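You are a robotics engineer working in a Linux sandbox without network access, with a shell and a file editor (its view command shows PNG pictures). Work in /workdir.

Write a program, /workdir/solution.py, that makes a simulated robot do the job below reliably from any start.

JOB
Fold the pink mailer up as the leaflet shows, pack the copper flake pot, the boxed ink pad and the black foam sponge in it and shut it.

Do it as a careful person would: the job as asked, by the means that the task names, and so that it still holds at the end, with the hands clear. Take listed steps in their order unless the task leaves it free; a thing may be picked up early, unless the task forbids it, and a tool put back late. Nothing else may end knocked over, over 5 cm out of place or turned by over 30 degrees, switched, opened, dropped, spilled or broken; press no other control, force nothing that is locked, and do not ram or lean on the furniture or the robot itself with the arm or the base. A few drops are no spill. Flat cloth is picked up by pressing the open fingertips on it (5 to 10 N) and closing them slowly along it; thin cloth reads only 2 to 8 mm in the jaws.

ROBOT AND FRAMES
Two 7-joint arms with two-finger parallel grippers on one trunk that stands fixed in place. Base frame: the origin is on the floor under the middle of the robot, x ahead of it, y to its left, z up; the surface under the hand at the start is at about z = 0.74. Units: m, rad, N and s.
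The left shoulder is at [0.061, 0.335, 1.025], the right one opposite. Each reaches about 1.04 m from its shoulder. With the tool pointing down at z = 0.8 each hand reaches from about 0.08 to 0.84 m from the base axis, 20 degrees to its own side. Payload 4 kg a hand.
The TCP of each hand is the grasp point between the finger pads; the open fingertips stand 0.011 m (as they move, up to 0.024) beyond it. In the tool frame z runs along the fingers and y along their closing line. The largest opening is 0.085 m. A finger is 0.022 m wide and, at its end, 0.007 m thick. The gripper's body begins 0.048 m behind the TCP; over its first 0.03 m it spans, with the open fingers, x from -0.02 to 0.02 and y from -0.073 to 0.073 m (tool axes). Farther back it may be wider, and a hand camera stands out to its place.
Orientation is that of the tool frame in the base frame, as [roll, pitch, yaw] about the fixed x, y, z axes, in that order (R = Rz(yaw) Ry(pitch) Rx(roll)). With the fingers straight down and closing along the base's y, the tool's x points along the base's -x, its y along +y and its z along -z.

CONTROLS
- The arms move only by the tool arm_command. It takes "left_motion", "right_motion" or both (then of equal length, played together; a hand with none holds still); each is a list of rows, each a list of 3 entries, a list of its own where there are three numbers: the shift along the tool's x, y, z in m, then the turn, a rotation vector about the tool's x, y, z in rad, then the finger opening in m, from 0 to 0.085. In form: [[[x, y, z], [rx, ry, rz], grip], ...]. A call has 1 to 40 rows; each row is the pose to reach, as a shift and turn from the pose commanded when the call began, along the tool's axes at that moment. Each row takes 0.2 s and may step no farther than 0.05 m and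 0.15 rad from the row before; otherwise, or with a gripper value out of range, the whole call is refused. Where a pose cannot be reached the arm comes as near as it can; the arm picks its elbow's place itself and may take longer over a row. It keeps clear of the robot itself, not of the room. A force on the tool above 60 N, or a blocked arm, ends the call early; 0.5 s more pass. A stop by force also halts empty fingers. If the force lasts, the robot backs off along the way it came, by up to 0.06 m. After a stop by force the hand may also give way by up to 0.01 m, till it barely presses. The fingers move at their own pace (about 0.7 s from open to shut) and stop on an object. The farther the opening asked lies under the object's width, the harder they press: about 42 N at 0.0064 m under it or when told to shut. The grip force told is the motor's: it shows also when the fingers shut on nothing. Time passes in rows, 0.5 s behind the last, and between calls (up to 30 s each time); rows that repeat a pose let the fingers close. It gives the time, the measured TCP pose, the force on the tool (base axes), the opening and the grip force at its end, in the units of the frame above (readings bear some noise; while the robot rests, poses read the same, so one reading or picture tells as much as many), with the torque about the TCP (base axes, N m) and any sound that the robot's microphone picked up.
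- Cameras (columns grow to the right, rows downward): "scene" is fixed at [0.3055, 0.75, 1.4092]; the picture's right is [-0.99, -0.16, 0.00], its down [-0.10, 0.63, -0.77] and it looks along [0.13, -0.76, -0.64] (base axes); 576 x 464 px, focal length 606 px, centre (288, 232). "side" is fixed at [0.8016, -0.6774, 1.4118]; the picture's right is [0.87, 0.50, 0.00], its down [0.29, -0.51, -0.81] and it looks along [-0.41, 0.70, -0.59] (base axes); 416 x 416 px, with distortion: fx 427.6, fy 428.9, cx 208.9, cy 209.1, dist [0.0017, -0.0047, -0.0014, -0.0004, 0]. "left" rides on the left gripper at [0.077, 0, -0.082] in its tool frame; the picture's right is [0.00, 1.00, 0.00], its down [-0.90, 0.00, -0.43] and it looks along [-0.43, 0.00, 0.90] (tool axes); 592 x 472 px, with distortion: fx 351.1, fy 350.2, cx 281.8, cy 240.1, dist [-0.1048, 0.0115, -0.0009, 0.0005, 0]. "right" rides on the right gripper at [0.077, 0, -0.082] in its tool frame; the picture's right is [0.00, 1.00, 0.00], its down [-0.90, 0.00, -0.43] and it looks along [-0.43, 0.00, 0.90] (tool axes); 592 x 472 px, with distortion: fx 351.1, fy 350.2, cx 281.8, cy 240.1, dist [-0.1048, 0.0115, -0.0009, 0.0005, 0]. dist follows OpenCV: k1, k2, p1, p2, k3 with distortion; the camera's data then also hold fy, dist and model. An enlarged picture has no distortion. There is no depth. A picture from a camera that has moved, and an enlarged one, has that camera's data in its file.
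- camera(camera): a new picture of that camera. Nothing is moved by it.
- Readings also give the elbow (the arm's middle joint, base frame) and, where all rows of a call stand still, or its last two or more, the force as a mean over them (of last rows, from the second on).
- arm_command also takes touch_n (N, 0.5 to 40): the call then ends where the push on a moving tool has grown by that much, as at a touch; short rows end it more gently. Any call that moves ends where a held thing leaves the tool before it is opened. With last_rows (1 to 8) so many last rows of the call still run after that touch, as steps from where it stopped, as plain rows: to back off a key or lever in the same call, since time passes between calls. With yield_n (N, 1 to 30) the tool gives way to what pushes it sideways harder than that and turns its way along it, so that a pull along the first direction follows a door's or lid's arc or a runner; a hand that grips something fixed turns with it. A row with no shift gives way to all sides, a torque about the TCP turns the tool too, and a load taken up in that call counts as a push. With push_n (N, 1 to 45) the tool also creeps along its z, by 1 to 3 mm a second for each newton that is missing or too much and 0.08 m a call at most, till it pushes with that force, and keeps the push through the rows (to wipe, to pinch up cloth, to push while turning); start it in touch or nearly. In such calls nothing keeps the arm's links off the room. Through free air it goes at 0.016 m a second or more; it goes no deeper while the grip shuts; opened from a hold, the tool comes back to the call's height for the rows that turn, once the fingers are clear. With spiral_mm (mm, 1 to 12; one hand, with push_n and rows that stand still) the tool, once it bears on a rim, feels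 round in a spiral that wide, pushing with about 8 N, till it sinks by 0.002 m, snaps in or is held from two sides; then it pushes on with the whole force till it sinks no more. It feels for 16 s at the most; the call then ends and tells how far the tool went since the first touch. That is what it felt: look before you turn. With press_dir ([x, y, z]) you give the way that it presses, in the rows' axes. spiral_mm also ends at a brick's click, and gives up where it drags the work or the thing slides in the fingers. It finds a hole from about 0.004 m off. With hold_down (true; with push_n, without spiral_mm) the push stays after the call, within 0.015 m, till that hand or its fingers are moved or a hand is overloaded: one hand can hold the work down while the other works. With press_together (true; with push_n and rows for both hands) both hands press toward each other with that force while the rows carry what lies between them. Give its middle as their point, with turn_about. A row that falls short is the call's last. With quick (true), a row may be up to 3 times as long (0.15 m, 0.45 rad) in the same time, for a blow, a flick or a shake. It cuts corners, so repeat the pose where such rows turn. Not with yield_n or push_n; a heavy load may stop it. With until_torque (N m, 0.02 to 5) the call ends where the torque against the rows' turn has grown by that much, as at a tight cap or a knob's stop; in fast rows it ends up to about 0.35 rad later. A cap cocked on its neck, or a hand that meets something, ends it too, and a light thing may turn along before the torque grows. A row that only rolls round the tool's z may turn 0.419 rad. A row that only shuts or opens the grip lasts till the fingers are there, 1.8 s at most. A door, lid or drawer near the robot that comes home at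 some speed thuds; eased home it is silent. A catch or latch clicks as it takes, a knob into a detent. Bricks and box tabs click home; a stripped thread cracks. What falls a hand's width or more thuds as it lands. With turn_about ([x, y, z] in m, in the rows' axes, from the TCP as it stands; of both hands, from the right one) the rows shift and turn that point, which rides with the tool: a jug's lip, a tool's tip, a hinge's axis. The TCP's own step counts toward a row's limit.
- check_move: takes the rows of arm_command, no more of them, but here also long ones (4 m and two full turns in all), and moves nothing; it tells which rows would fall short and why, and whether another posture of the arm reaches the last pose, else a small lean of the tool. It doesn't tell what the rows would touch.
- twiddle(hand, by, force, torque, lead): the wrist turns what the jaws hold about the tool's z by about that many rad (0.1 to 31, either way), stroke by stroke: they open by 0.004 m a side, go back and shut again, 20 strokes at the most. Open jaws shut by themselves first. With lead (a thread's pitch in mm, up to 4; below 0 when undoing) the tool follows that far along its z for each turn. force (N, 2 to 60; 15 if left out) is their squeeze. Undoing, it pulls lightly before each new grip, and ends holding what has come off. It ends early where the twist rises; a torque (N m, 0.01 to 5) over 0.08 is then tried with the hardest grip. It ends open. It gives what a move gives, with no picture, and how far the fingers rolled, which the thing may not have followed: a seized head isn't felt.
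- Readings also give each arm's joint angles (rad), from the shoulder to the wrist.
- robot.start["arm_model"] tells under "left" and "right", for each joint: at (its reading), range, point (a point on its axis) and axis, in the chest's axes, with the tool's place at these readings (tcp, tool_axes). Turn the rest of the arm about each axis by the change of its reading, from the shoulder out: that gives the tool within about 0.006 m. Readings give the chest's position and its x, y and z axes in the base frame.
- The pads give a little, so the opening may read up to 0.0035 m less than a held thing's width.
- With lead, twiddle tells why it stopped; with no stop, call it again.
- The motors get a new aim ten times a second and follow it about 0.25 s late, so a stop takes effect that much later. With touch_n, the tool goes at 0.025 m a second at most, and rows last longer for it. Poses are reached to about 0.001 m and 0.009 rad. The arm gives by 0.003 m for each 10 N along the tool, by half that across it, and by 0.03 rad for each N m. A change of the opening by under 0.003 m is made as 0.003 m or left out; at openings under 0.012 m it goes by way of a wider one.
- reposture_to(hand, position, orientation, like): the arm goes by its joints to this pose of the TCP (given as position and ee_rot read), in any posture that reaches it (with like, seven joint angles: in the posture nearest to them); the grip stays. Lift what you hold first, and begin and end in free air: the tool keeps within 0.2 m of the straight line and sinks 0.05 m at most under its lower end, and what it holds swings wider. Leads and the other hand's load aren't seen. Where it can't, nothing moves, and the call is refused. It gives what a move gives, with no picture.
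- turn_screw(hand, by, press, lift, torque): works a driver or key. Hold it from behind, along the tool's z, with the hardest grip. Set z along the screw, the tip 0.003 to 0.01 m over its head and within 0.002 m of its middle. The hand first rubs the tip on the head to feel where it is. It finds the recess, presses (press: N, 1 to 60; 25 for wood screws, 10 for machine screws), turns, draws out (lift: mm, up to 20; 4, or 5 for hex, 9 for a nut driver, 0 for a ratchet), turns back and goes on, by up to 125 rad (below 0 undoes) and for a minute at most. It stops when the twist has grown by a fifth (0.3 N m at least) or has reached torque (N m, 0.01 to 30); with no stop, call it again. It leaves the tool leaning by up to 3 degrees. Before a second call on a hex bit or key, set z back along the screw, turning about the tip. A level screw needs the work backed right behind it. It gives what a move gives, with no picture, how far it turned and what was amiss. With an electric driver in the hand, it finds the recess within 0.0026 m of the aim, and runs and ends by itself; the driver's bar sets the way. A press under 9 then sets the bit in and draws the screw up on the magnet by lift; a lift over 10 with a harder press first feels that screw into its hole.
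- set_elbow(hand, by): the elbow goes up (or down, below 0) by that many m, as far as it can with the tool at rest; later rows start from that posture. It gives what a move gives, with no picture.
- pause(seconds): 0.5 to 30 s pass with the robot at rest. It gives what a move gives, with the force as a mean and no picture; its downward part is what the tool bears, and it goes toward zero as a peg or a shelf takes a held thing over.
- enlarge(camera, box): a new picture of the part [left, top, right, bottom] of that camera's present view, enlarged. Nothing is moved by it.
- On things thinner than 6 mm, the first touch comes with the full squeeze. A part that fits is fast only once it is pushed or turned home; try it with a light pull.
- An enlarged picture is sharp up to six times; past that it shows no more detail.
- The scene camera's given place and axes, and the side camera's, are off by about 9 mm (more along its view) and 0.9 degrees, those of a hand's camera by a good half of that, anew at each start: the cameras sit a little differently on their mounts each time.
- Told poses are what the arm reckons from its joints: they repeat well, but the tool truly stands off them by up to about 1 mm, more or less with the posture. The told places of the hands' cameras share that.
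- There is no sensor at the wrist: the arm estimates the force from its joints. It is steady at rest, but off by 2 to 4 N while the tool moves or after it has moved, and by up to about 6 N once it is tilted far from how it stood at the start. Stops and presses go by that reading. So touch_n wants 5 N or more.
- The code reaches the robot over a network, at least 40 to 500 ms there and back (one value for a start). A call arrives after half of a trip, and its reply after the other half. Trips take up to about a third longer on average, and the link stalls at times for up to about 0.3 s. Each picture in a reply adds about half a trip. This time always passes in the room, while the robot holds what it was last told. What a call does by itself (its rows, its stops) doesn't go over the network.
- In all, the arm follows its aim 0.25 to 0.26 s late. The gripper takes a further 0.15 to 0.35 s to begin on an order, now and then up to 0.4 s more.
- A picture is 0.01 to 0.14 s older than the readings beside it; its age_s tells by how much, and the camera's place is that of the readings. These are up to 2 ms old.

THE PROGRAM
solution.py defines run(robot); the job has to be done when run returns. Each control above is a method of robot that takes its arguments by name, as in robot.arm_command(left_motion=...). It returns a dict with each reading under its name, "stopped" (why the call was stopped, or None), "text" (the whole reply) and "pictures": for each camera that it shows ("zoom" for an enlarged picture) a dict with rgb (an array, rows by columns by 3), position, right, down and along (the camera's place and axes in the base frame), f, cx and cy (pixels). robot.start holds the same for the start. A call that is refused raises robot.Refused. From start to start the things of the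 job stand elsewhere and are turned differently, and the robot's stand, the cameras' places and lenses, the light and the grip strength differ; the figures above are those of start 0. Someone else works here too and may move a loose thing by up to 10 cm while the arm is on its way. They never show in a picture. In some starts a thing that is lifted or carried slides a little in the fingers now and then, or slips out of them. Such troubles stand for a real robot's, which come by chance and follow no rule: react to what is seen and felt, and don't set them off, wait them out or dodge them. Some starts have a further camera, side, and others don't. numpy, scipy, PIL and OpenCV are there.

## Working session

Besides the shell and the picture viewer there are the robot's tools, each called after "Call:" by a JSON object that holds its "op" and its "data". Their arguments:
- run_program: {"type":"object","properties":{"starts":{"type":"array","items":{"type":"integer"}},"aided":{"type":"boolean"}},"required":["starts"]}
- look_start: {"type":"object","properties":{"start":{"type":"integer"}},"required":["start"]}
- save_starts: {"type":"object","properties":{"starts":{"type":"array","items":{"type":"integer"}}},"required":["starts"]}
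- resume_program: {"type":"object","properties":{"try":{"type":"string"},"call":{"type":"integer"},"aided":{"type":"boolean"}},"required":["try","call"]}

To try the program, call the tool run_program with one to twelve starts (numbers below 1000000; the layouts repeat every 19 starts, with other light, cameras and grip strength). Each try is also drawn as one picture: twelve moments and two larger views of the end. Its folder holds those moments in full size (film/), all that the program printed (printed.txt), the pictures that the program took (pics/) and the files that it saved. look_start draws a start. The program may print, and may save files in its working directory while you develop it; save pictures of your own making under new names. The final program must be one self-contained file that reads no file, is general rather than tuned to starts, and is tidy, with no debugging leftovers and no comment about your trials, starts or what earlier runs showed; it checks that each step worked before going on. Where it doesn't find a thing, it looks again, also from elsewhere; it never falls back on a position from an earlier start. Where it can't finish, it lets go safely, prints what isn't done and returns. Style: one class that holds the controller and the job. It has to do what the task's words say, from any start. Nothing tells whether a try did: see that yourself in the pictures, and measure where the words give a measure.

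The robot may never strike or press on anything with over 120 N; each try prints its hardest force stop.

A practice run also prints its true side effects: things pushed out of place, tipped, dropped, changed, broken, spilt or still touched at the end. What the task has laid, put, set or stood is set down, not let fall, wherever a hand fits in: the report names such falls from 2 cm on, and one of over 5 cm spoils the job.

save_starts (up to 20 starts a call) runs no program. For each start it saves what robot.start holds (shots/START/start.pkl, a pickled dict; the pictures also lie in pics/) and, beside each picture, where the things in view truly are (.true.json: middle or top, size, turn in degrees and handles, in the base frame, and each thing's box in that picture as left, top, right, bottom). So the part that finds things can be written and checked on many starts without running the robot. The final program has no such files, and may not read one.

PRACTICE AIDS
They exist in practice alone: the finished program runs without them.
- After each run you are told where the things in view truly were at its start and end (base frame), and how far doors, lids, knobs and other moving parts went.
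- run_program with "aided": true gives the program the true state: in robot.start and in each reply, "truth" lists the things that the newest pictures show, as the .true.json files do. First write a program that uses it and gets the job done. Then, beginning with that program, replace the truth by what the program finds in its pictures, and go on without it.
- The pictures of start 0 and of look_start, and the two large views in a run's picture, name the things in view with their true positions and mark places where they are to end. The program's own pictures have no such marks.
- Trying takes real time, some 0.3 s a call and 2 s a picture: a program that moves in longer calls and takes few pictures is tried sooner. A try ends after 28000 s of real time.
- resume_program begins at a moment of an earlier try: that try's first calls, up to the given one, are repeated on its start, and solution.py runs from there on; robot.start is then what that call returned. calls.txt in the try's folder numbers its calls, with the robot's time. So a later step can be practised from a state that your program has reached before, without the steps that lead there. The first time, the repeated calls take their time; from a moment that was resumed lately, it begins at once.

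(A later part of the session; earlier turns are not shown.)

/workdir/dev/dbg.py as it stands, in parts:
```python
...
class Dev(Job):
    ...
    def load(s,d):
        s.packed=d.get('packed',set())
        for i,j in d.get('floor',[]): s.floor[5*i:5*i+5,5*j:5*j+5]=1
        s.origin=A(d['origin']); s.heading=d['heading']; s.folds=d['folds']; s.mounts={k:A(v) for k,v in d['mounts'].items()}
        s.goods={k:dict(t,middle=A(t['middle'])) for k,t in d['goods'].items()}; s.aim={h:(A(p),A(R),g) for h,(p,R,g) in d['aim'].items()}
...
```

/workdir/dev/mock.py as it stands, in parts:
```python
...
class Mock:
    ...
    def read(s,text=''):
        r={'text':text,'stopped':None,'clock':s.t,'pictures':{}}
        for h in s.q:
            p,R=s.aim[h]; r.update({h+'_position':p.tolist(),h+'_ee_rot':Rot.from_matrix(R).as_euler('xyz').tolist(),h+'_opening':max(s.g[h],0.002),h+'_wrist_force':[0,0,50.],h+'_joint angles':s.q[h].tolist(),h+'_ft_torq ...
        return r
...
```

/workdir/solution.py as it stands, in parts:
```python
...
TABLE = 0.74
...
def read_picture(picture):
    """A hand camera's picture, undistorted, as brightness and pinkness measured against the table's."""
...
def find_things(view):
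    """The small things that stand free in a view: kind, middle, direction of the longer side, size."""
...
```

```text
truly, at the end (base frame, m): pink mailer middle [0.503, 0.006, 0.741], turned -90.0 degrees; copper flake pot middle [0.526, 0.029, 0.759], turned 180.0 degrees; pink mailer inside top [0.507, 0.006, 0.743], turned -90.0 degrees; boxed ink pad middle [0.476, 0.017, 0.754], turned -90.0 degrees; black foam sponge middle [0.526, -0.026, 0.752]; pink mailer left wall top middle [0.503, 0.097, 0.804], turned to 92.1 degrees (shut 90.0, open 0.0); pink mailer right wall top middle [0.503, -0.084, 0.804], turned to 92.0 degrees (shut 90.0, open 0.0); pink mailer left front ear middle [0.471, 0.097, 0.772], turned to 89.5 degrees (shut 90.0, open 0.0); pink mailer left outer wall middle [0.503, 0.1, 0.773], turned to 89.6 degrees (shut 90.0, open 0.0); pink mailer left inner wall middle [0.503, 0.093, 0.773], turned to 87.3 degrees (shut 90.0, open 0.0); pink mailer left lid wing middle [0.503, 0.085, 0.781], turned to 98.3 degrees (shut 90.0, open 0.0); pink mailer right front ear middle [0.471, -0.084, 0.772], turned to 89.5 degrees (shut 90.0, open 0.0); pink mailer right outer wall middle [0.503, -0.087, 0.773], turned to 89.6 degrees (shut 90.0, open 0.0); pink mailer left back ear middle [0.534, 0.097, 0.771], turned to 89.5 degrees (shut 90.0, open 0.0); pink mailer right inner wall middle [0.503, -0.08, 0.773], turned to 87.3 degrees (shut 90.0, open 0.0); pink mailer right lid wing middle [0.503, -0.072, 0.781], turned to 97.9 degrees (shut 90.0, open 0.0)
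truly, parts that move: pink mailer left lid wing turns from 90 (shut) to 0 (open) degrees: 0 at the start, -0.2 to 172 on the way, 98.3 at the end; pink mailer left back ear turns from 90 (shut) to 0 (open) degrees: 0 at the start, -1.3 to 172 on the way, 89.5 at the end; pink mailer lid turns from 90 (shut) to 0 (open) degrees: -0 at the start, -4.4 to 89.3 on the way, 89.3 at the end; pink mailer tuck flap turns from 90 (shut) to 0 (open) degrees: -0 at the start, -0 to 112.5 on the way, 90.3 at the end; pink mailer back wall turns from 90 (shut) to 0 (open) degrees: -0 at the start, -0.3 to 136.5 on the way, 90.5 at the end; pink mailer left outer wall turns from 90 (shut) to 0 (open) degrees: -0 at the start, -0 to 90.4 on the way, 89.6 at the end; pink mailer left wall top turns from 90 (shut) to 0 (open) degrees: 0 at the start, 0 to 98.6 on the way, 92.1 at the end; pink mailer left inner wall turns from 90 (shut) to 0 (open) degrees: 0 at the start, 0 to 107 on the way, 87.3 at the end
While trying to pack the copper flake pot: out of reach, approached as far as the arm can: row 1 (row 1: joint 4, 7 at its end (1 is at the shoulder); short by 0.029 m and 0.035 rad)
The mailer is folded, packed and shut.

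start 106: the program ran to its end; ended at 898 s after 450 calls; force stops 0; side effects: none; picture: runs/073_start106/film.png
truly, at the start (base frame, m): pink mailer middle [0.533, 0.044, 0.741], turned -103.0 degrees; copper flake pot middle [0.458, 0.336, 0.756], turned -133.0 degrees; pink mailer inside top [0.537, 0.043, 0.743], turned -103.0 degrees; boxed ink pad middle [0.465, -0.272, 0.751], turned -67.0 degrees; black foam sponge middle [0.561, -0.247, 0.749]; pink mailer right inner wall middle [0.489, -0.146, 0.741], turned to 0.0 degrees (shut 90.0, open 0.0); pink mailer right wall top middle [0.497, -0.112, 0.741], turned to 0.0 degrees (shut 90.0, open 0.0); pink mailer right outer wall middle [0.505, -0.078, 0.741], turned to -0.0 degrees (shut 90.0, open 0.0); pink mailer right back ear middle [0.592, -0.088, 0.741], turned to 0.0 degrees (shut 90.0, open 0.0); pink mailer right front ear middle [0.423, -0.049, 0.741], turned to -0.0 degrees (shut 90.0, open 0.0); pink mailer left front ear middle [0.474, 0.175, 0.741], turned to -0.0 degrees (shut 90.0, open 0.0); pink mailer right lid wing middle [0.68, -0.098, 0.741], turned to 0.0 degrees (shut 90.0, open 0.0); pink mailer front wall middle [0.448, 0.063, 0.741], turned to 0.0 degrees (shut 90.0, open 0.0); pink mailer left outer wall middle [0.561, 0.165, 0.741], turned to -0.0 degrees (shut 90.0, open 0.0); pink mailer left wall top middle [0.569, 0.199, 0.741], turned to 0.0 degrees (shut 90.0, open 0.0); pink mailer left inner wall middle [0.577, 0.233, 0.741], turned to 0.0 degrees (shut 90.0, open 0.0)
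truly, at the end (base frame, m): pink mailer middle [0.499, 0.004, 0.741], turned -89.0 degrees; copper flake pot middle [0.521, 0.027, 0.759], turned -178.0 degrees; pink mailer inside top [0.503, 0.004, 0.743], turned -89.0 degrees; boxed ink pad middle [0.47, 0.014, 0.754], turned 2.0 degrees; black foam sponge middle [0.522, -0.029, 0.752]; pink mailer left wall top middle [0.497, 0.094, 0.804], turned to 93.0 degrees (shut 90.0, open 0.0); pink mailer right wall top middle [0.5, -0.086, 0.804], turned to 92.8 degrees (shut 90.0, open 0.0); pink mailer left front ear middle [0.466, 0.094, 0.772], turned to 89.5 degrees (shut 90.0, open 0.0); pink mailer left outer wall middle [0.497, 0.098, 0.773], turned to 89.6 degrees (shut 90.0, open 0.0); pink mailer right front ear middle [0.468, -0.086, 0.772], turned to 89.5 degrees (shut 90.0, open 0.0); pink mailer left lid wing middle [0.498, 0.084, 0.781], turned to 95.3 degrees (shut 90.0, open 0.0); pink mailer left inner wall middle [0.497, 0.091, 0.773], turned to 86.4 degrees (shut 90.0, open 0.0); pink mailer right outer wall middle [0.5, -0.089, 0.773], turned to 89.6 degrees (shut 90.0, open 0.0); pink mailer left back ear middle [0.528, 0.095, 0.771], turned to 89.5 degrees (shut 90.0, open 0.0); pink mailer right inner wall middle [0.5, -0.082, 0.773], turned to 86.6 degrees (shut 90.0, open 0.0); pink mailer right lid wing middle [0.5, -0.076, 0.781], turned to 95.1 degrees (shut 90.0, open 0.0)
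truly, parts that move: pink mailer right inner wall turns from 90 (shut) to 0 (open) degrees: 0 at the start, 0 to 123.6 on the way, 86.6 at the end; pink mailer right wall top turns from 90 (shut) to 0 (open) degrees: 0 at the start, 0 to 94 on the way, 92.8 at the end; pink mailer right outer wall turns from 90 (shut) to 0 (open) degrees: -0 at the start, -0 to 94.3 on the way, 89.6 at the end; pink mailer right back ear turns from 90 (shut) to 0 (open) degrees: 0 at the start, -0.2 to 172 on the way, 89.5 at the end; pink mailer right front ear turns from 90 (shut) to 0 (open) degrees: -0 at the start, -33.6 to 172 on the way, 89.5 at the end; pink mailer left front ear turns from 90 (shut) to 0 (open) degrees: -0 at the start, -33.6 to 172 on the way, 89.5 at the end; pink mailer right lid wing turns from 90 (shut) to 0 (open) degrees: 0 at the start, -1.5 to 172 on the way, 95.1 at the end; pink mailer front wall turns from 90 (shut) to 0 (open) degrees: 0 at the start, 0 to 150 on the way, 89.2 at the end
While trying to clear room round the blank: the fingers missed the copper flake pot
The mailer is folded, packed and shut.

start 107: the program ran to its end; ended at 845 s after 407 calls; force stops 0; side effects: none; picture: runs/073_start107/film.png
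truly, at the start (base frame, m): pink mailer middle [0.442, -0.047, 0.741], turned -58.0 degrees; copper flake pot middle [0.426, 0.244, 0.756], turned 143.0 degrees; pink mailer inside top [0.445, -0.045, 0.743], turned -58.0 degrees; boxed ink pad middle [0.389, -0.325, 0.751], turned -62.0 degrees; black foam sponge middle [0.474, -0.375, 0.749]; pink mailer right inner wall middle [0.543, -0.212, 0.741], turned to 0.0 degrees (shut 90.0, open 0.0); pink mailer right wall top middle [0.525, -0.183, 0.741], turned to 0.0 degrees (shut 90.0, open 0.0); pink mailer right front ear middle [0.428, -0.19, 0.741], turned to -0.0 degrees (shut 90.0, open 0.0); pink mailer lid middle [0.59, 0.044, 0.741], turned to -0.0 degrees (shut 90.0, open 0.0); pink mailer left lid wing middle [0.536, 0.134, 0.741], turned to 0.0 degrees (shut 90.0, open 0.0); pink mailer back wall middle [0.517, -0.001, 0.741], turned to -0.0 degrees (shut 90.0, open 0.0); pink mailer left back ear middle [0.455, 0.096, 0.741], turned to 0.0 degrees (shut 90.0, open 0.0); pink mailer right outer wall middle [0.507, -0.153, 0.741], turned to -0.0 degrees (shut 90.0, open 0.0); pink mailer tuck flap middle [0.661, 0.088, 0.741], turned to -0.0 degrees (shut 90.0, open 0.0); pink mailer right lid wing middle [0.646, -0.045, 0.741], turned to 0.0 degrees (shut 90.0, open 0.0); pink mailer left outer wall middle [0.376, 0.06, 0.741], turned to -0.0 degrees (shut 90.0, open 0.0)
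truly, at the end (base frame, m): pink mailer middle [0.496, 0.004, 0.741], turned -90.0 degrees; copper flake pot middle [0.521, 0.027, 0.759], turned 94.0 degrees; pink mailer inside top [0.5, 0.005, 0.743], turned -90.0 degrees; boxed ink pad middle [0.47, 0.016, 0.754], turned 1.0 degrees; black foam sponge middle [0.522, -0.026, 0.752]; pink mailer left wall top middle [0.496, 0.095, 0.804], turned to 93.6 degrees (shut 90.0, open 0.0); pink mailer right wall top middle [0.497, -0.086, 0.804], turned to 93.5 degrees (shut 90.0, open 0.0); pink mailer left front ear middle [0.464, 0.094, 0.772], turned to 89.5 degrees (shut 90.0, open 0.0); pink mailer left outer wall middle [0.496, 0.098, 0.773], turned to 89.6 degrees (shut 90.0, open 0.0); pink mailer right front ear middle [0.465, -0.086, 0.772], turned to 89.5 degrees (shut 90.0, open 0.0); pink mailer left lid wing middle [0.497, 0.085, 0.78], turned to 94.6 degrees (shut 90.0, open 0.0); pink mailer left inner wall middle [0.496, 0.091, 0.773], turned to 85.7 degrees (shut 90.0, open 0.0); pink mailer right outer wall middle [0.497, -0.089, 0.773], turned to 89.6 degrees (shut 90.0, open 0.0); pink mailer left back ear middle [0.527, 0.095, 0.771], turned to 89.5 degrees (shut 90.0, open 0.0); pink mailer right inner wall middle [0.497, -0.082, 0.773], turned to 85.8 degrees (shut 90.0, open 0.0); pink mailer right lid wing middle [0.497, -0.075, 0.78], turned to 95.4 degrees (shut 90.0, open 0.0)
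truly, parts that move: pink mailer right inner wall turns from 90 (shut) to 0 (open) degrees: 0 at the start, 0 to 121.4 on the way, 85.8 at the end; pink mailer right wall top turns from 90 (shut) to 0 (open) degrees: 0 at the start, 0 to 94.8 on the way, 93.5 at the end; pink mailer right front ear turns from 90 (shut) to 0 (open) degrees: -0 at the start, -36.3 to 172 on the way, 89.5 at the end; pink mailer lid turns from 90 (shut) to 0 (open) degrees: -0 at the start, -3.7 to 90 on the way, 90 at the end; pink mailer left lid wing turns from 90 (shut) to 0 (open) degrees: 0 at the start, -0.8 to 172 on the way, 94.6 at the end; pink mailer back wall turns from 90 (shut) to 0 (open) degrees: -0 at the start, -0 to 136.4 on the way, 91 at the end; pink mailer left back ear turns from 90 (shut) to 0 (open) degrees: 0 at the start, -1.4 to 172 on the way, 89.5 at the end; pink mailer right outer wall turns from 90 (shut) to 0 (open) degrees: -0 at the start, -0 to 93.7 on the way, 89.6 at the end
The mailer is folded, packed and shut.

start 108: the program ran to its end; ended at 1012 s after 445 calls; force stops 1, the hardest at 60 N; side effects: none; picture: runs/073_start108/film.png
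truly, at the start (base frame, m): pink mailer middle [0.547, -0.022, 0.741], turned -63.0 degrees; copper flake pot middle [0.484, 0.289, 0.756], turned 144.0 degrees; pink mailer inside top [0.55, -0.02, 0.743], turned -63.0 degrees; boxed ink pad middle [0.433, -0.337, 0.751], turned -65.0 degrees; black foam sponge middle [0.526, -0.304, 0.749]; pink mailer left inner wall middle [0.46, 0.152, 0.741], turned to 0.0 degrees (shut 90.0, open 0.0); pink mailer left wall top middle [0.475, 0.121, 0.741], turned to 0.0 degrees (shut 90.0, open 0.0); pink mailer left back ear middle [0.572, 0.12, 0.741], turned to 0.0 degrees (shut 90.0, open 0.0); pink mailer left outer wall middle [0.491, 0.09, 0.741], turned to -0.0 degrees (shut 90.0, open 0.0); pink mailer left lid wing middle [0.656, 0.151, 0.741], turned to 0.0 degrees (shut 90.0, open 0.0); pink mailer left front ear middle [0.418, 0.042, 0.741], turned to -0.0 degrees (shut 90.0, open 0.0); pink mailer right front ear middle [0.521, -0.163, 0.741], turned to -0.0 degrees (shut 90.0, open 0.0); pink mailer back wall middle [0.625, 0.018, 0.741], turned to -0.0 degrees (shut 90.0, open 0.0); pink mailer right inner wall middle [0.634, -0.195, 0.741], turned to 0.0 degrees (shut 90.0, open 0.0); pink mailer right wall top middle [0.618, -0.164, 0.741], turned to 0.0 degrees (shut 90.0, open 0.0); pink mailer lid middle [0.703, 0.057, 0.741], turned to -0.0 degrees (shut 90.0, open 0.0)
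truly, at the end (base frame, m): pink mailer middle [0.494, 0.003, 0.741], turned -90.0 degrees; copper flake pot middle [0.52, 0.026, 0.759], turned 92.0 degrees; pink mailer inside top [0.498, 0.003, 0.743], turned -90.0 degrees; boxed ink pad middle [0.467, 0.014, 0.754], turned 0.0 degrees; black foam sponge middle [0.517, -0.028, 0.752]; pink mailer left wall top middle [0.495, 0.094, 0.804], turned to 91.7 degrees (shut 90.0, open 0.0); pink mailer right wall top middle [0.494, -0.087, 0.805], turned to 90.2 degrees (shut 90.0, open 0.0); pink mailer left front ear middle [0.463, 0.094, 0.772], turned to 89.5 degrees (shut 90.0, open 0.0); pink mailer left outer wall middle [0.495, 0.097, 0.773], turned to 89.6 degrees (shut 90.0, open 0.0); pink mailer right outer wall middle [0.494, -0.09, 0.773], turned to 89.6 degrees (shut 90.0, open 0.0); pink mailer left inner wall middle [0.495, 0.09, 0.773], turned to 87.6 degrees (shut 90.0, open 0.0); pink mailer left lid wing middle [0.495, 0.082, 0.781], turned to 98.7 degrees (shut 90.0, open 0.0); pink mailer right inner wall middle [0.494, -0.083, 0.774], turned to 89.2 degrees (shut 90.0, open 0.0); pink mailer right lid wing middle [0.495, -0.076, 0.781], turned to 96.7 degrees (shut 90.0, open 0.0); pink mailer left back ear middle [0.526, 0.093, 0.771], turned to 89.5 degrees (shut 90.0, open 0.0); pink mailer right back ear middle [0.525, -0.087, 0.771], turned to 89.5 degrees (shut 90.0, open 0.0)
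truly, parts that move: pink mailer left inner wall turns from 90 (shut) to 0 (open) degrees: 0 at the start, 0 to 109.1 on the way, 87.6 at the end; pink mailer left wall top turns from 90 (shut) to 0 (open) degrees: 0 at the start, 0 to 99.6 on the way, 91.7 at the end; pink mailer left back ear turns from 90 (shut) to 0 (open) degrees: 0 at the start, -1.3 to 172 on the way, 89.5 at the end; pink mailer left outer wall turns from 90 (shut) to 0 (open) degrees: -0 at the start, -0.1 to 90.4 on the way, 89.6 at the end; pink mailer left lid wing turns from 90 (shut) to 0 (open) degrees: 0 at the start, -0.4 to 172 on the way, 98.7 at the end; pink mailer left front ear turns from 90 (shut) to 0 (open) degrees: -0 at the start, -37.8 to 172 on the way, 89.5 at the end; pink mailer right front ear turns from 90 (shut) to 0 (open) degrees: -0 at the start, -37.8 to 172 on the way, 89.5 at the end; pink mailer back wall turns from 90 (shut) to 0 (open) degrees: -0 at the start, -0 to 136.5 on the way, 90.9 at the end
While trying to clear room round the blank: the fingers missed the boxed ink pad
While trying to crease the front wall: stopped in row 14 (right hand): the force on the tool passed its limit at 60 N (the readings are from after the stop); the commanded pose is now the measured one
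The mailer is folded, packed and shut.

start 109: the program ran to its end; ended at 1018 s after 447 calls; force stops 0; side effects: none; picture: runs/073_start109/film.png
truly, at the start (base frame, m): pink mailer middle [0.566, 0.035, 0.741], turned -29.0 degrees; copper flake pot middle [0.468, 0.332, 0.756], turned -164.0 degrees; pink mailer inside top [0.568, 0.039, 0.743], turned -29.0 degrees; boxed ink pad middle [0.493, -0.274, 0.751], turned -66.0 degrees; black foam sponge middle [0.595, -0.34, 0.749]; pink mailer left inner wall middle [0.397, 0.131, 0.741], turned to 0.0 degrees (shut 90.0, open 0.0); pink mailer left wall top middle [0.427, 0.114, 0.741], turned to 0.0 degrees (shut 90.0, open 0.0); pink mailer left outer wall middle [0.457, 0.097, 0.741], turned to -0.0 degrees (shut 90.0, open 0.0); pink mailer left back ear middle [0.508, 0.167, 0.741], turned to 0.0 degrees (shut 90.0, open 0.0); pink mailer left lid wing middle [0.56, 0.239, 0.741], turned to 0.0 degrees (shut 90.0, open 0.0); pink mailer left front ear middle [0.423, 0.016, 0.741], turned to -0.0 degrees (shut 90.0, open 0.0); pink mailer back wall middle [0.609, 0.112, 0.741], turned to -0.0 degrees (shut 90.0, open 0.0); pink mailer front wall middle [0.523, -0.041, 0.741], turned to 0.0 degrees (shut 90.0, open 0.0); pink mailer lid middle [0.652, 0.187, 0.741], turned to -0.0 degrees (shut 90.0, open 0.0); pink mailer right front ear middle [0.623, -0.097, 0.741], turned to -0.0 degrees (shut 90.0, open 0.0); pink mailer tuck flap middle [0.692, 0.259, 0.741], turned to -0.0 degrees (shut 90.0, open 0.0)
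truly, at the end (base frame, m): pink mailer middle [0.497, 0.004, 0.741], turned -89.0 degrees; copper flake pot middle [0.522, 0.028, 0.759], turned -177.0 degrees; pink mailer inside top [0.501, 0.005, 0.743], turned -89.0 degrees; boxed ink pad middle [0.47, 0.016, 0.754], turned 1.0 degrees; black foam sponge middle [0.522, -0.027, 0.752]; pink mailer left wall top middle [0.496, 0.095, 0.804], turned to 91.6 degrees (shut 90.0, open 0.0); pink mailer right wall top middle [0.498, -0.086, 0.804], turned to 93.6 degrees (shut 90.0, open 0.0); pink mailer left front ear middle [0.464, 0.094, 0.772], turned to 89.5 degrees (shut 90.0, open 0.0); pink mailer left outer wall middle [0.496, 0.098, 0.773], turned to 89.6 degrees (shut 90.0, open 0.0); pink mailer left inner wall middle [0.496, 0.091, 0.773], turned to 87.7 degrees (shut 90.0, open 0.0); pink mailer right front ear middle [0.466, -0.086, 0.772], turned to 89.5 degrees (shut 90.0, open 0.0); pink mailer left lid wing middle [0.497, 0.084, 0.78], turned to 96.6 degrees (shut 90.0, open 0.0); pink mailer right outer wall middle [0.498, -0.089, 0.773], turned to 89.6 degrees (shut 90.0, open 0.0); pink mailer left back ear middle [0.527, 0.095, 0.771], turned to 89.5 degrees (shut 90.0, open 0.0); pink mailer right inner wall middle [0.498, -0.082, 0.773], turned to 85.7 degrees (shut 90.0, open 0.0); pink mailer right lid wing middle [0.498, -0.075, 0.78], turned to 97.1 degrees (shut 90.0, open 0.0)
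truly, parts that move: pink mailer left inner wall turns from 90 (shut) to 0 (open) degrees: 0 at the start, 0 to 107.8 on the way, 87.7 at the end; pink mailer left wall top turns from 90 (shut) to 0 (open) degrees: 0 at the start, 0 to 98.2 on the way, 91.6 at the end; pink mailer left outer wall turns from 90 (shut) to 0 (open) degrees: -0 at the start, -0.1 to 90.4 on the way, 89.6 at the end; pink mailer left back ear turns from 90 (shut) to 0 (open) degrees: 0 at the start, -1.3 to 172 on the way, 89.5 at the end; pink mailer left lid wing turns from 90 (shut) to 0 (open) degrees: 0 at the start, -0.4 to 172 on the way, 96.6 at the end; pink mailer left front ear turns from 90 (shut) to 0 (open) degrees: -0 at the start, -35.5 to 172 on the way, 89.5 at the end; pink mailer back wall turns from 90 (shut) to 0 (open) degrees: -0 at the start, -0 to 136.4 on the way, 91.2 at the end; pink mailer front wall turns from 90 (shut) to 0 (open) degrees: 0 at the start, 0 to 150.5 on the way, 89.2 at the end
While trying to clear room round the blank: the fingers missed the copper flake pot
The mailer is folded, packed and shut.

start 110: the program ran to its end; ended at 897 s after 415 calls; force stops 0; side effects: none; picture: runs/073_start110/film.png
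truly, at the start (base frame, m): pink mailer middle [0.426, 0.098, 0.741], turned -123.0 degrees; copper flake pot middle [0.367, 0.374, 0.756], turned -133.0 degrees; pink mailer inside top [0.429, 0.096, 0.743], turned -123.0 degrees; boxed ink pad middle [0.336, -0.259, 0.751], turned -161.0 degrees; black foam sponge middle [0.513, -0.256, 0.749]; pink mailer left outer wall middle [0.494, 0.203, 0.741], turned to -0.0 degrees (shut 90.0, open 0.0); pink mailer left wall top middle [0.513, 0.233, 0.741], turned to 0.0 degrees (shut 90.0, open 0.0); pink mailer left inner wall middle [0.531, 0.261, 0.741], turned to 0.0 degrees (shut 90.0, open 0.0); pink mailer left back ear middle [0.561, 0.148, 0.741], turned to 0.0 degrees (shut 90.0, open 0.0); pink mailer right lid wing middle [0.516, -0.085, 0.741], turned to 0.0 degrees (shut 90.0, open 0.0); pink mailer left front ear middle [0.415, 0.242, 0.741], turned to -0.0 degrees (shut 90.0, open 0.0); pink mailer right back ear middle [0.436, -0.045, 0.741], turned to 0.0 degrees (shut 90.0, open 0.0); pink mailer back wall middle [0.5, 0.05, 0.741], turned to -0.0 degrees (shut 90.0, open 0.0); pink mailer front wall middle [0.352, 0.146, 0.741], turned to 0.0 degrees (shut 90.0, open 0.0); pink mailer left lid wing middle [0.63, 0.092, 0.741], turned to 0.0 degrees (shut 90.0, open 0.0); pink mailer tuck flap middle [0.642, -0.041, 0.741], turned to -0.0 degrees (shut 90.0, open 0.0)
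truly, at the end (base frame, m): pink mailer middle [0.497, 0.004, 0.741], turned -90.0 degrees; copper flake pot middle [0.52, 0.028, 0.759], turned -177.0 degrees; pink mailer inside top [0.501, 0.004, 0.743], turned -90.0 degrees; boxed ink pad middle [0.47, 0.015, 0.754], turned -89.0 degrees; black foam sponge middle [0.521, -0.027, 0.752]; pink mailer left wall top middle [0.497, 0.094, 0.804], turned to 92.5 degrees (shut 90.0, open 0.0); pink mailer right wall top middle [0.498, -0.086, 0.804], turned to 90.7 degrees (shut 90.0, open 0.0); pink mailer left front ear middle [0.465, 0.094, 0.772], turned to 89.5 degrees (shut 90.0, open 0.0); pink mailer left outer wall middle [0.497, 0.098, 0.773], turned to 89.6 degrees (shut 90.0, open 0.0); pink mailer right front ear middle [0.466, -0.086, 0.772], turned to 89.5 degrees (shut 90.0, open 0.0); pink mailer left lid wing middle [0.497, 0.084, 0.781], turned to 95.7 degrees (shut 90.0, open 0.0); pink mailer right outer wall middle [0.498, -0.089, 0.773], turned to 89.6 degrees (shut 90.0, open 0.0); pink mailer left inner wall middle [0.497, 0.091, 0.773], turned to 86.8 degrees (shut 90.0, open 0.0); pink mailer right inner wall middle [0.498, -0.082, 0.773], turned to 88.7 degrees (shut 90.0, open 0.0); pink mailer right lid wing middle [0.498, -0.075, 0.781], turned to 95.7 degrees (shut 90.0, open 0.0); pink mailer left back ear middle [0.528, 0.094, 0.771], turned to 89.5 degrees (shut 90.0, open 0.0)
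truly, parts that move: pink mailer left outer wall turns from 90 (shut) to 0 (open) degrees: -0 at the start, -0.1 to 90.4 on the way, 89.6 at the end; pink mailer left wall top turns from 90 (shut) to 0 (open) degrees: 0 at the start, 0 to 98.4 on the way, 92.5 at the end; pink mailer left inner wall turns from 90 (shut) to 0 (open) degrees: 0 at the start, 0 to 107.9 on the way, 86.8 at the end; pink mailer left back ear turns from 90 (shut) to 0 (open) degrees: 0 at the start, -1.4 to 172 on the way, 89.5 at the end; pink mailer right lid wing turns from 90 (shut) to 0 (open) degrees: 0 at the start, -0.7 to 172 on the way, 95.7 at the end; pink mailer left front ear turns from 90 (shut) to 0 (open) degrees: -0 at the start, -37.5 to 172 on the way, 89.5 at the end; pink mailer right back ear turns from 90 (shut) to 0 (open) degrees: 0 at the start, -0.5 to 172 on the way, 89.5 at the end; pink mailer back wall turns from 90 (shut) to 0 (open) degrees: -0 at the start, -0 to 136.2 on the way, 91.1 at the end
The mailer is folded, packed and shut.

start 111: the program ran to its end; ended at 975 s after 405 calls; force stops 0; side effects: none; picture: runs/073_start111/film.png
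truly, at the start (base frame, m): pink mailer middle [0.541, 0.041, 0.741], turned -110.0 degrees; copper flake pot middle [0.52, 0.337, 0.756], turned 46.0 degrees; pink mailer inside top [0.545, 0.04, 0.743], turned -110.0 degrees; boxed ink pad middle [0.439, -0.24, 0.751], turned -169.0 degrees; black foam sponge middle [0.608, -0.259, 0.749]; pink mailer left front ear middle [0.499, 0.179, 0.741], turned to -0.0 degrees (shut 90.0, open 0.0); pink mailer left inner wall middle [0.608, 0.224, 0.741], turned to 0.0 degrees (shut 90.0, open 0.0); pink mailer left wall top middle [0.596, 0.192, 0.741], turned to 0.0 degrees (shut 90.0, open 0.0); pink mailer right inner wall middle [0.475, -0.141, 0.741], turned to 0.0 degrees (shut 90.0, open 0.0); pink mailer left outer wall middle [0.584, 0.159, 0.741], turned to -0.0 degrees (shut 90.0, open 0.0); pink mailer right wall top middle [0.487, -0.109, 0.741], turned to 0.0 degrees (shut 90.0, open 0.0); pink mailer front wall middle [0.459, 0.071, 0.741], turned to 0.0 degrees (shut 90.0, open 0.0); pink mailer right outer wall middle [0.499, -0.076, 0.741], turned to -0.0 degrees (shut 90.0, open 0.0); pink mailer right back ear middle [0.584, -0.096, 0.741], turned to 0.0 degrees (shut 90.0, open 0.0); pink mailer left back ear middle [0.662, 0.12, 0.741], turned to 0.0 degrees (shut 90.0, open 0.0); pink mailer right front ear middle [0.421, -0.037, 0.741], turned to -0.0 degrees (shut 90.0, open 0.0)
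truly, at the end (base frame, m): pink mailer middle [0.495, 0.004, 0.741], turned -89.0 degrees; copper flake pot middle [0.518, 0.028, 0.759], turned 2.0 degrees; pink mailer inside top [0.499, 0.004, 0.743], turned -89.0 degrees; boxed ink pad middle [0.469, 0.015, 0.754], turned -90.0 degrees; black foam sponge middle [0.518, -0.028, 0.752]; pink mailer left wall top middle [0.494, 0.094, 0.805], turned to 90.1 degrees (shut 90.0, open 0.0); pink mailer right wall top middle [0.496, -0.086, 0.804], turned to 91.4 degrees (shut 90.0, open 0.0); pink mailer left front ear middle [0.462, 0.094, 0.772], turned to 89.5 degrees (shut 90.0, open 0.0); pink mailer left outer wall middle [0.494, 0.097, 0.773], turned to 89.6 degrees (shut 90.0, open 0.0); pink mailer left inner wall middle [0.494, 0.09, 0.774], turned to 89.2 degrees (shut 90.0, open 0.0); pink mailer right front ear middle [0.464, -0.087, 0.772], turned to 89.5 degrees (shut 90.0, open 0.0); pink mailer left lid wing middle [0.494, 0.084, 0.781], turned to 95.6 degrees (shut 90.0, open 0.0); pink mailer right outer wall middle [0.496, -0.09, 0.773], turned to 89.6 degrees (shut 90.0, open 0.0); pink mailer left back ear middle [0.525, 0.094, 0.771], turned to 89.5 degrees (shut 90.0, open 0.0); pink mailer right inner wall middle [0.496, -0.083, 0.773], turned to 87.9 degrees (shut 90.0, open 0.0); pink mailer right lid wing middle [0.496, -0.076, 0.781], turned to 95.5 degrees (shut 90.0, open 0.0)
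truly, parts that move: pink mailer left front ear turns from 90 (shut) to 0 (open) degrees: -0 at the start, -34.8 to 172 on the way, 89.5 at the end; pink mailer left inner wall turns from 90 (shut) to 0 (open) degrees: 0 at the start, 0 to 109.1 on the way, 89.2 at the end; pink mailer left wall top turns from 90 (shut) to 0 (open) degrees: 0 at the start, 0 to 98.2 on the way, 90.1 at the end; pink mailer right inner wall turns from 90 (shut) to 0 (open) degrees: 0 at the start, 0 to 116.7 on the way, 87.9 at the end; pink mailer left outer wall turns from 90 (shut) to 0 (open) degrees: -0 at the start, -0.2 to 90.4 on the way, 89.6 at the end; pink mailer right wall top turns from 90 (shut) to 0 (open) degrees: 0 at the start, 0 to 92.6 on the way, 91.4 at the end; pink mailer front wall turns from 90 (shut) to 0 (open) degrees: 0 at the start, 0 to 150.3 on the way, 89.3 at the end; pink mailer right outer wall turns from 90 (shut) to 0 (open) degrees: -0 at the start, -0 to 93.4 on the way, 89.6 at the end
The mailer is folded, packed and shut.
```

```bash
cd /workdir && cp solution.py dev/final_073.py; ls runs/073_start100 runs/073_start100/film; ls runs/073_start100/pics | wc -l; ls runs/073_start100/pics | tail -8; tail -5 runs/073_start100/calls.txt | cut -c1-200
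```

```text
runs/073_start100:
calls.txt
film
film.png
pics
printed.txt
solution.py

runs/073_start100/film:
00_0s.png
01_43s.png
02_67s.png
03_102s.png
04_148s.png
05_194s.png
06_269s.png
07_342s.png
08_471s.png
09_654s.png
10_726s.png
11_826s.png
140
441_left.json
441_left.png
442_right.json
442_right.png
459_left.json
459_left.png
460_right.json
460_right.png
405 814.6 s arm_command
406 823.5 s arm_command
407 823.6 s camera
408 823.7 s camera
409 826.0 s arm_command
```

View /workdir/runs/073_start102/film.png

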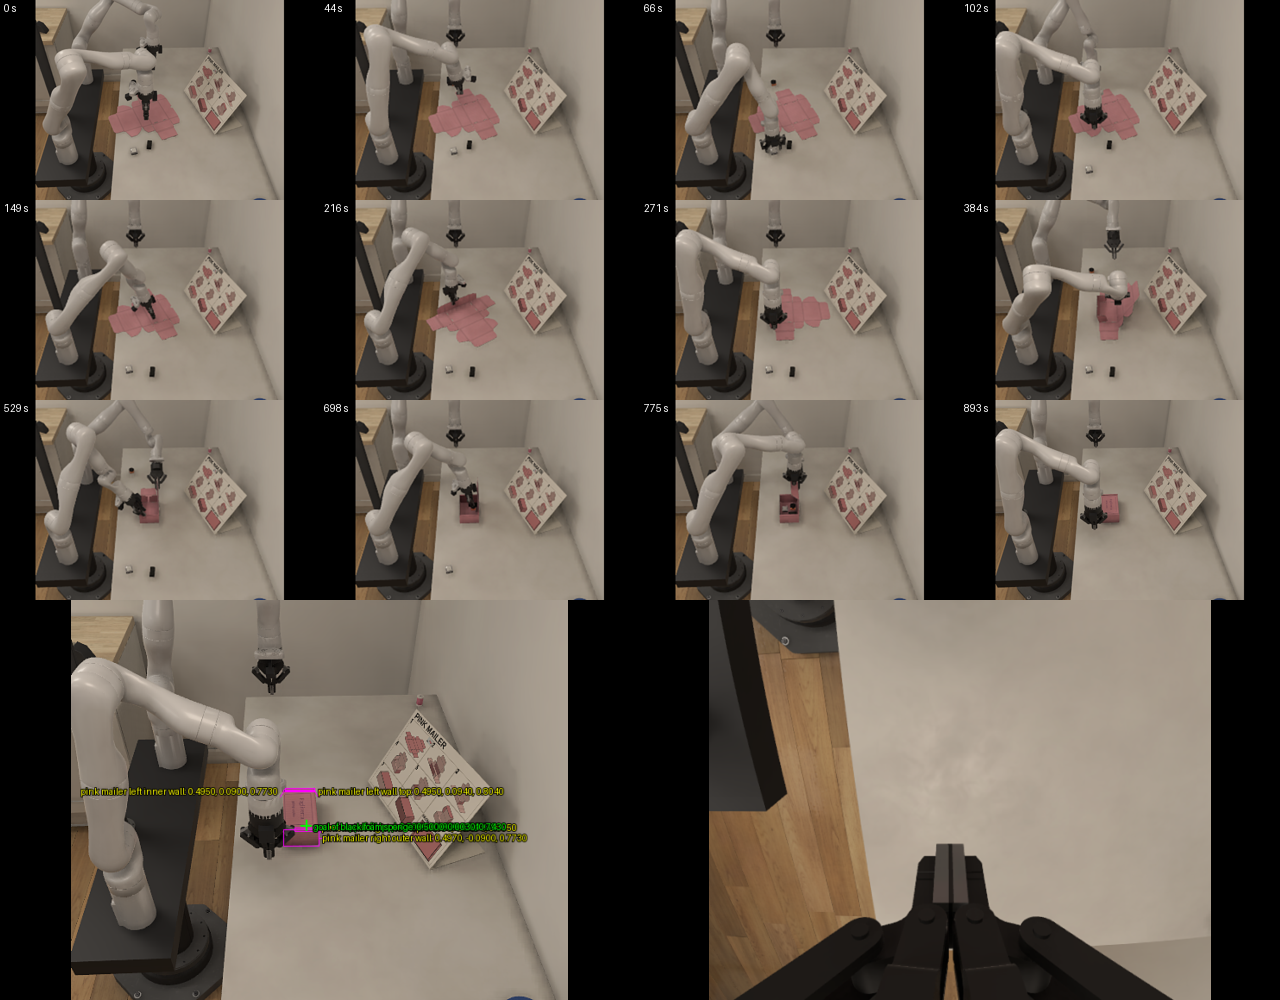

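```bash
cd /workdir && cat > dev/ends.py <<'E'
import sys,glob,json,cv2,numpy as np
run=sys.argv[1]; T=[]
for d in sorted(glob.glob('/workdir/runs/%s_start*'%run)):
    P=sorted(glob.glob(d+'/pics/*_left.png')+glob.glob(d+'/pics/*_right.png'),key=lambda p:int(p.split('/')[-1].split('_')[0]))
    J={p:json.load(open(p[:-4]+'.json')) for p in P}
    top=[p for p in P if 'left' in p.split('/')[-1] and J[p]['along'][2]<-0.9 and abs(J[p]['position'][1])<0.08]
    row=[]
    for p in (top[-1],P[-2],P[-1]):
        j=J[p]; im=cv2.imread(p); q=np.array([0.497,0.004,0.785])-j['position']; z=q@j['along']; x=j['cx']+j['f']*(q@j['right'])/z; y=j['cy']+j['f']*(q@j['down'])/z
        w=j['f']*0.115/z if p==top[-1] else j['f']*0.105/z
        c=cv2.getRectSubPix(im,(int(1.6*w),int(2*w)),(float(x),float(y))); c=cv2.resize(c,(220,275),interpolation=cv2.INTER_CUBIC); row.append(c)
    r=np.hstack(row); cv2.putText(r,d.split('start')[1],(3,16),0,0.6,(0,255,255),2); T.append(r)
while len(T)%3: T.append(T[0]*0)
cv2.imwrite('/workdir/tmp/ends_%s.png'%run,np.vstack([np.hstack(T[k:k+3]) for k in range(0,len(T),3)]))
E
cat runs/073_start100/pics/460_right.json | head -c 500; python3 dev/ends.py 073
```

```text
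{"position": [0.4987, -0.1755, 1.1492], "right": [1.0, 0.0007, -0.0027], "down": [0.0001, -0.9764, -0.216], "along": [-0.0028, 0.2159, -0.9764], "f": 351.1, "cx": 281.8, "cy": 240.1, "fy": 350.2, "dist": [-0.1048, 0.0115, -0.0009, 0.0005, 0], "model": "radial", "age_s": 0.034}
```

View /workdir/tmp/ends_073.png

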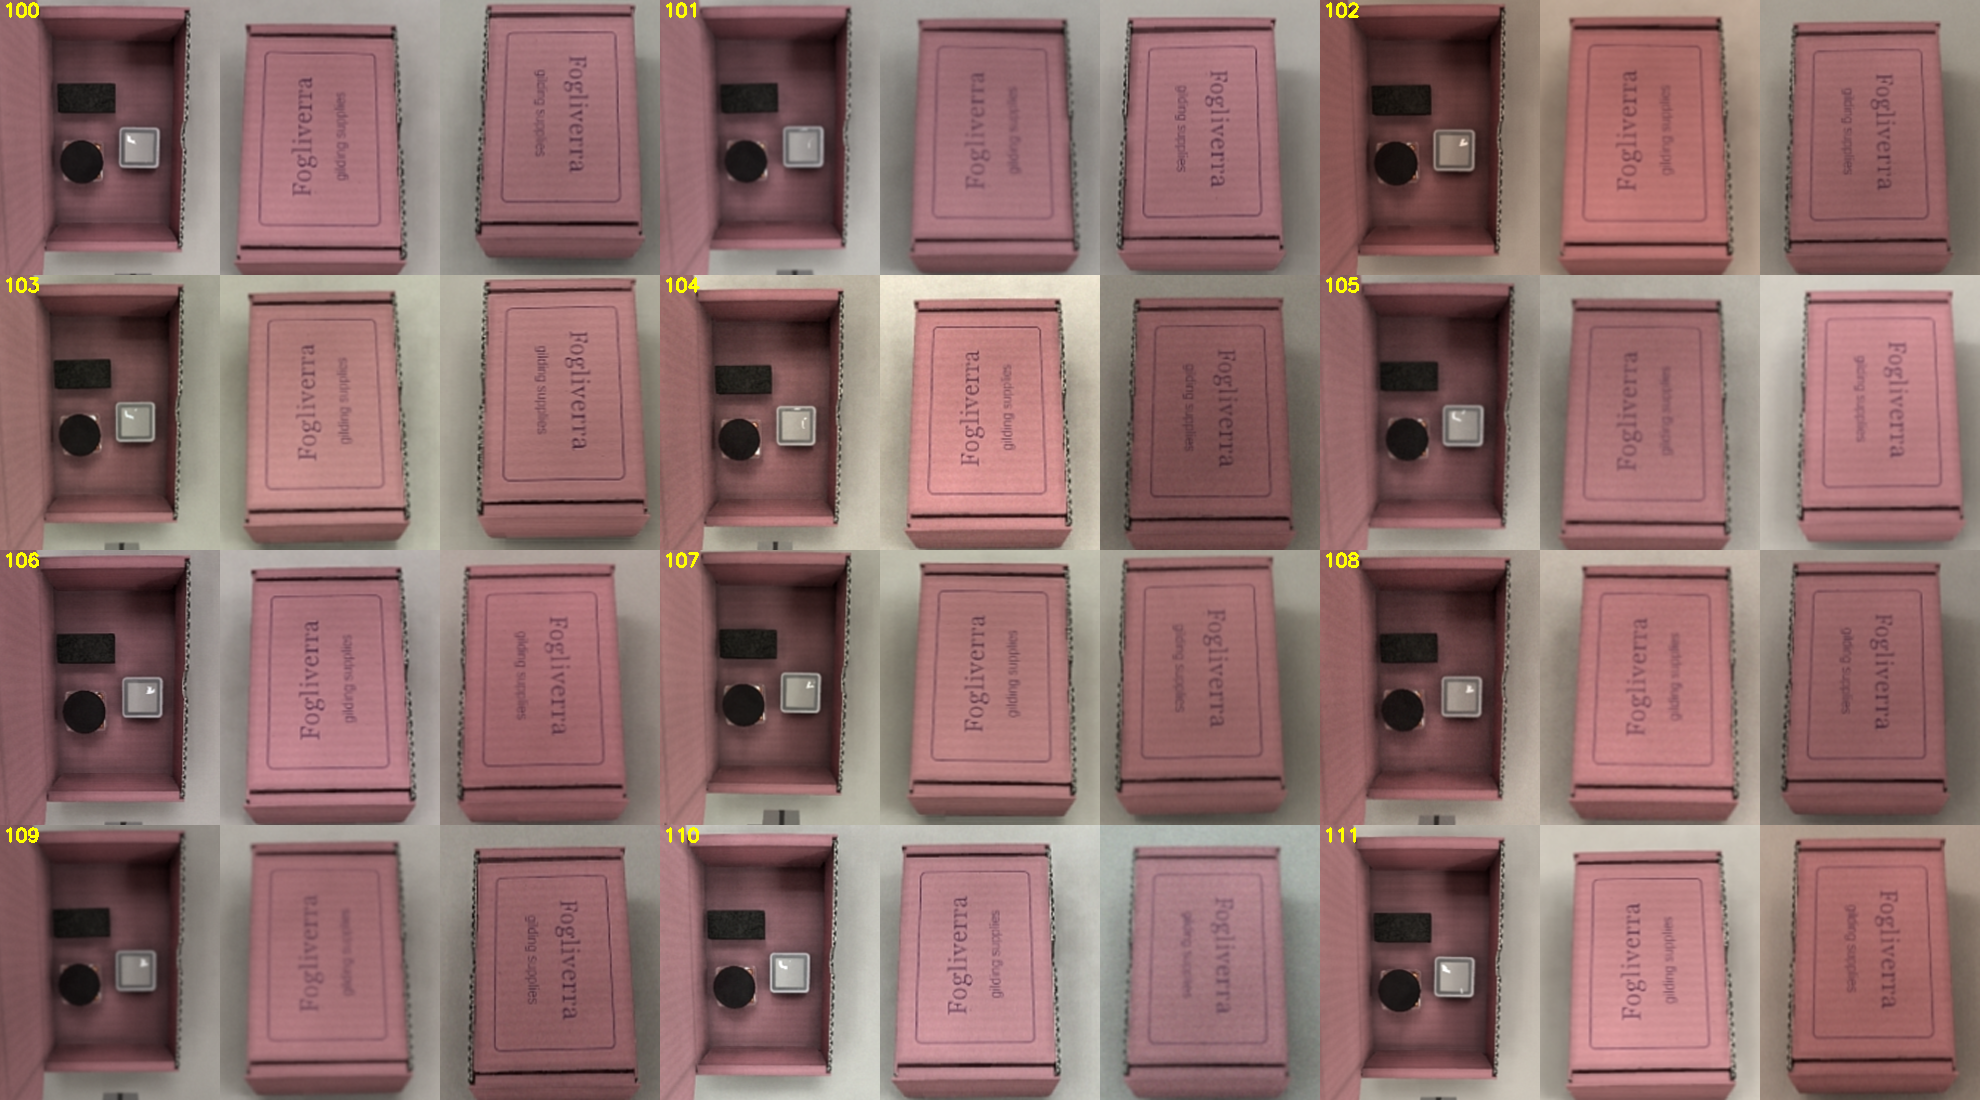

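```bash
cd /workdir && cat > tmp/v10.py <<'E'
import sys,glob,json
exec(open('/workdir/solution.py').read())
for n in sys.argv[2:]:
    d='/workdir/runs/%s_start%s'%(sys.argv[1],n); print('==',n)
    P=sorted(glob.glob(d+'/pics/*_left.png')+glob.glob(d+'/pics/*_right.png'),key=lambda p:int(p.split('/')[-1].split('_')[0]))
    o=[]
    for p in P:
        j=json.load(open(p[:-4]+'.json'))
        if j['position'][2]>1.02: continue
        j['rgb']=cv2.imread(p)[...,::-1]; v=read_picture(j); T=find_things(v)
        c=v['place']+v['axes'][:,2]*(TABLE-v['place'][2])/v['axes'][2,2]
        t=min(T,key=lambda t:np.linalg.norm(t['middle']-c[:2]),default=None)
        o.append('%s%s %s'%(p.split('/')[-1][:3],'v' if j['position'][2]<0.97 else '',t and '%s(%d,%d)'%(t['kind'][:3],*(t['middle']*1000))))
    print(' | '.join(o))
E
python3 tmp/v10.py 073 102 103 104 106 108 109
```

```text
== 102
034 cop(398,278) | 038 box(403,-308) | 040 bla(488,-267) | 042 box(402,-305) | 046v box(403,-305) | 059 box(380,-423) | 063 cop(398,278) | 066v None | 068 cop(398,278) | 072v None | 074 cop(398,278) | 078v None | 090 cop(380,421) | 094 bla(489,-267) | 097v bla(489,-265) | 109 bla(499,-441) | 355 cop(381,421) | 358v cop(387,415) | 379 cop(432,396) | 383 cop(429,399) | 386v cop(434,391) | 406 bla(499,-441) | 409v bla(500,-435) | 429 box(380,-422) | 432v box(379,-418)
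== 103
035 cop(303,362) | 038 box(319,-290) | 041 bla(448,-244) | 045 cop(302,363) | 048v cop(304,366) | 061 cop(362,461) | 065 box(319,-290) | 069v box(308,-289) | 091 box(315,-292) | 094v box(310,-290) | 106 box(367,-413) | 109 bla(448,-244) | 112v bla(446,-240) | 124 bla(486,-431) | 353 cop(362,461) | 357v cop(363,461) | 377 bla(487,-431) | 380v bla(484,-426) | 400 box(367,-412) | 403v box(361,-407)
== 104
034 cop(436,241) | 038 box(468,-382) | 040 bla(584,-314) | 043 box(468,-381) | 046v box(468,-380) | 059 box(461,-461) | 061 bla(584,-314) | 065v bla(583,-314) | 077 bla(621,-418) | 081 cop(436,240) | 084v cop(438,236) | 097 cop(443,444) | 363 cop(442,444) | 366v cop(447,442) | 386 bla(621,-417) | 389v bla(617,-415) | 409 box(461,-461) | 412v box(460,-461) | 433 None | 437 box(510,-390) | 440v box(510,-389)
== 106
034 cop(457,338) | 038 box(459,-271) | 040 bla(553,-245) | 044 cop(457,338) | 047v cop(462,339) | 068 cop(423,294) | 073 cop(425,297) | 076v cop(427,297) | 089 cop(459,441) | 093 box(460,-271) | 096v box(458,-275) | 108 box(452,-441) | 110 bla(552,-243) | 114v bla(560,-251) | 126 bla(613,-418) | 381 cop(460,440) | 384v cop(465,443) | 404 bla(612,-418) | 407v bla(619,-427) | 427 box(452,-441) | 430v box(450,-439)
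== 108
035 box(431,-330) | 038 cop(484,291) | 042 bla(525,-298) | 044 box(432,-333) | 048v box(429,-331) | 069 bla(521,-297) | 074 box(423,-250) | 077v box(420,-250) | 090 box(439,-437) | 092 bla(525,-299) | 095v bla(525,-295) | 107 bla(558,-435) | 111 cop(485,291) | 114v cop(489,293) | 126 cop(480,441) | 376 cop(480,441) | 379v cop(486,443) | 399 bla(558,-435) | 402v bla(558,-432) | 422 box(439,-437) | 425v box(437,-436)
== 109
035 cop(469,334) | 038 box(497,-277) | 041 bla(598,-343) | 043 bla(595,-343) | 047v box(490,-276) | 049 bla(598,-343) | 053v cop(492,-275) | 055 bla(598,-343) | 059v cop(493,-275) | 072 bla(600,-446) | 075 cop(470,334) | 079v cop(474,332) | 100 None | 105 cop(459,413) | 108v cop(464,413) | 120 cop(458,441) | 124 box(496,-277) | 127v None | 129 box(498,-277) | 132v None | 135 box(495,-274) | 138v None | 150 box(484,-448) | 379 cop(458,441) | 382v cop(466,440) | 402 bla(601,-446) | 405v bla(600,-445) | 425 box(484,-448) | 428v box(485,-442)
```

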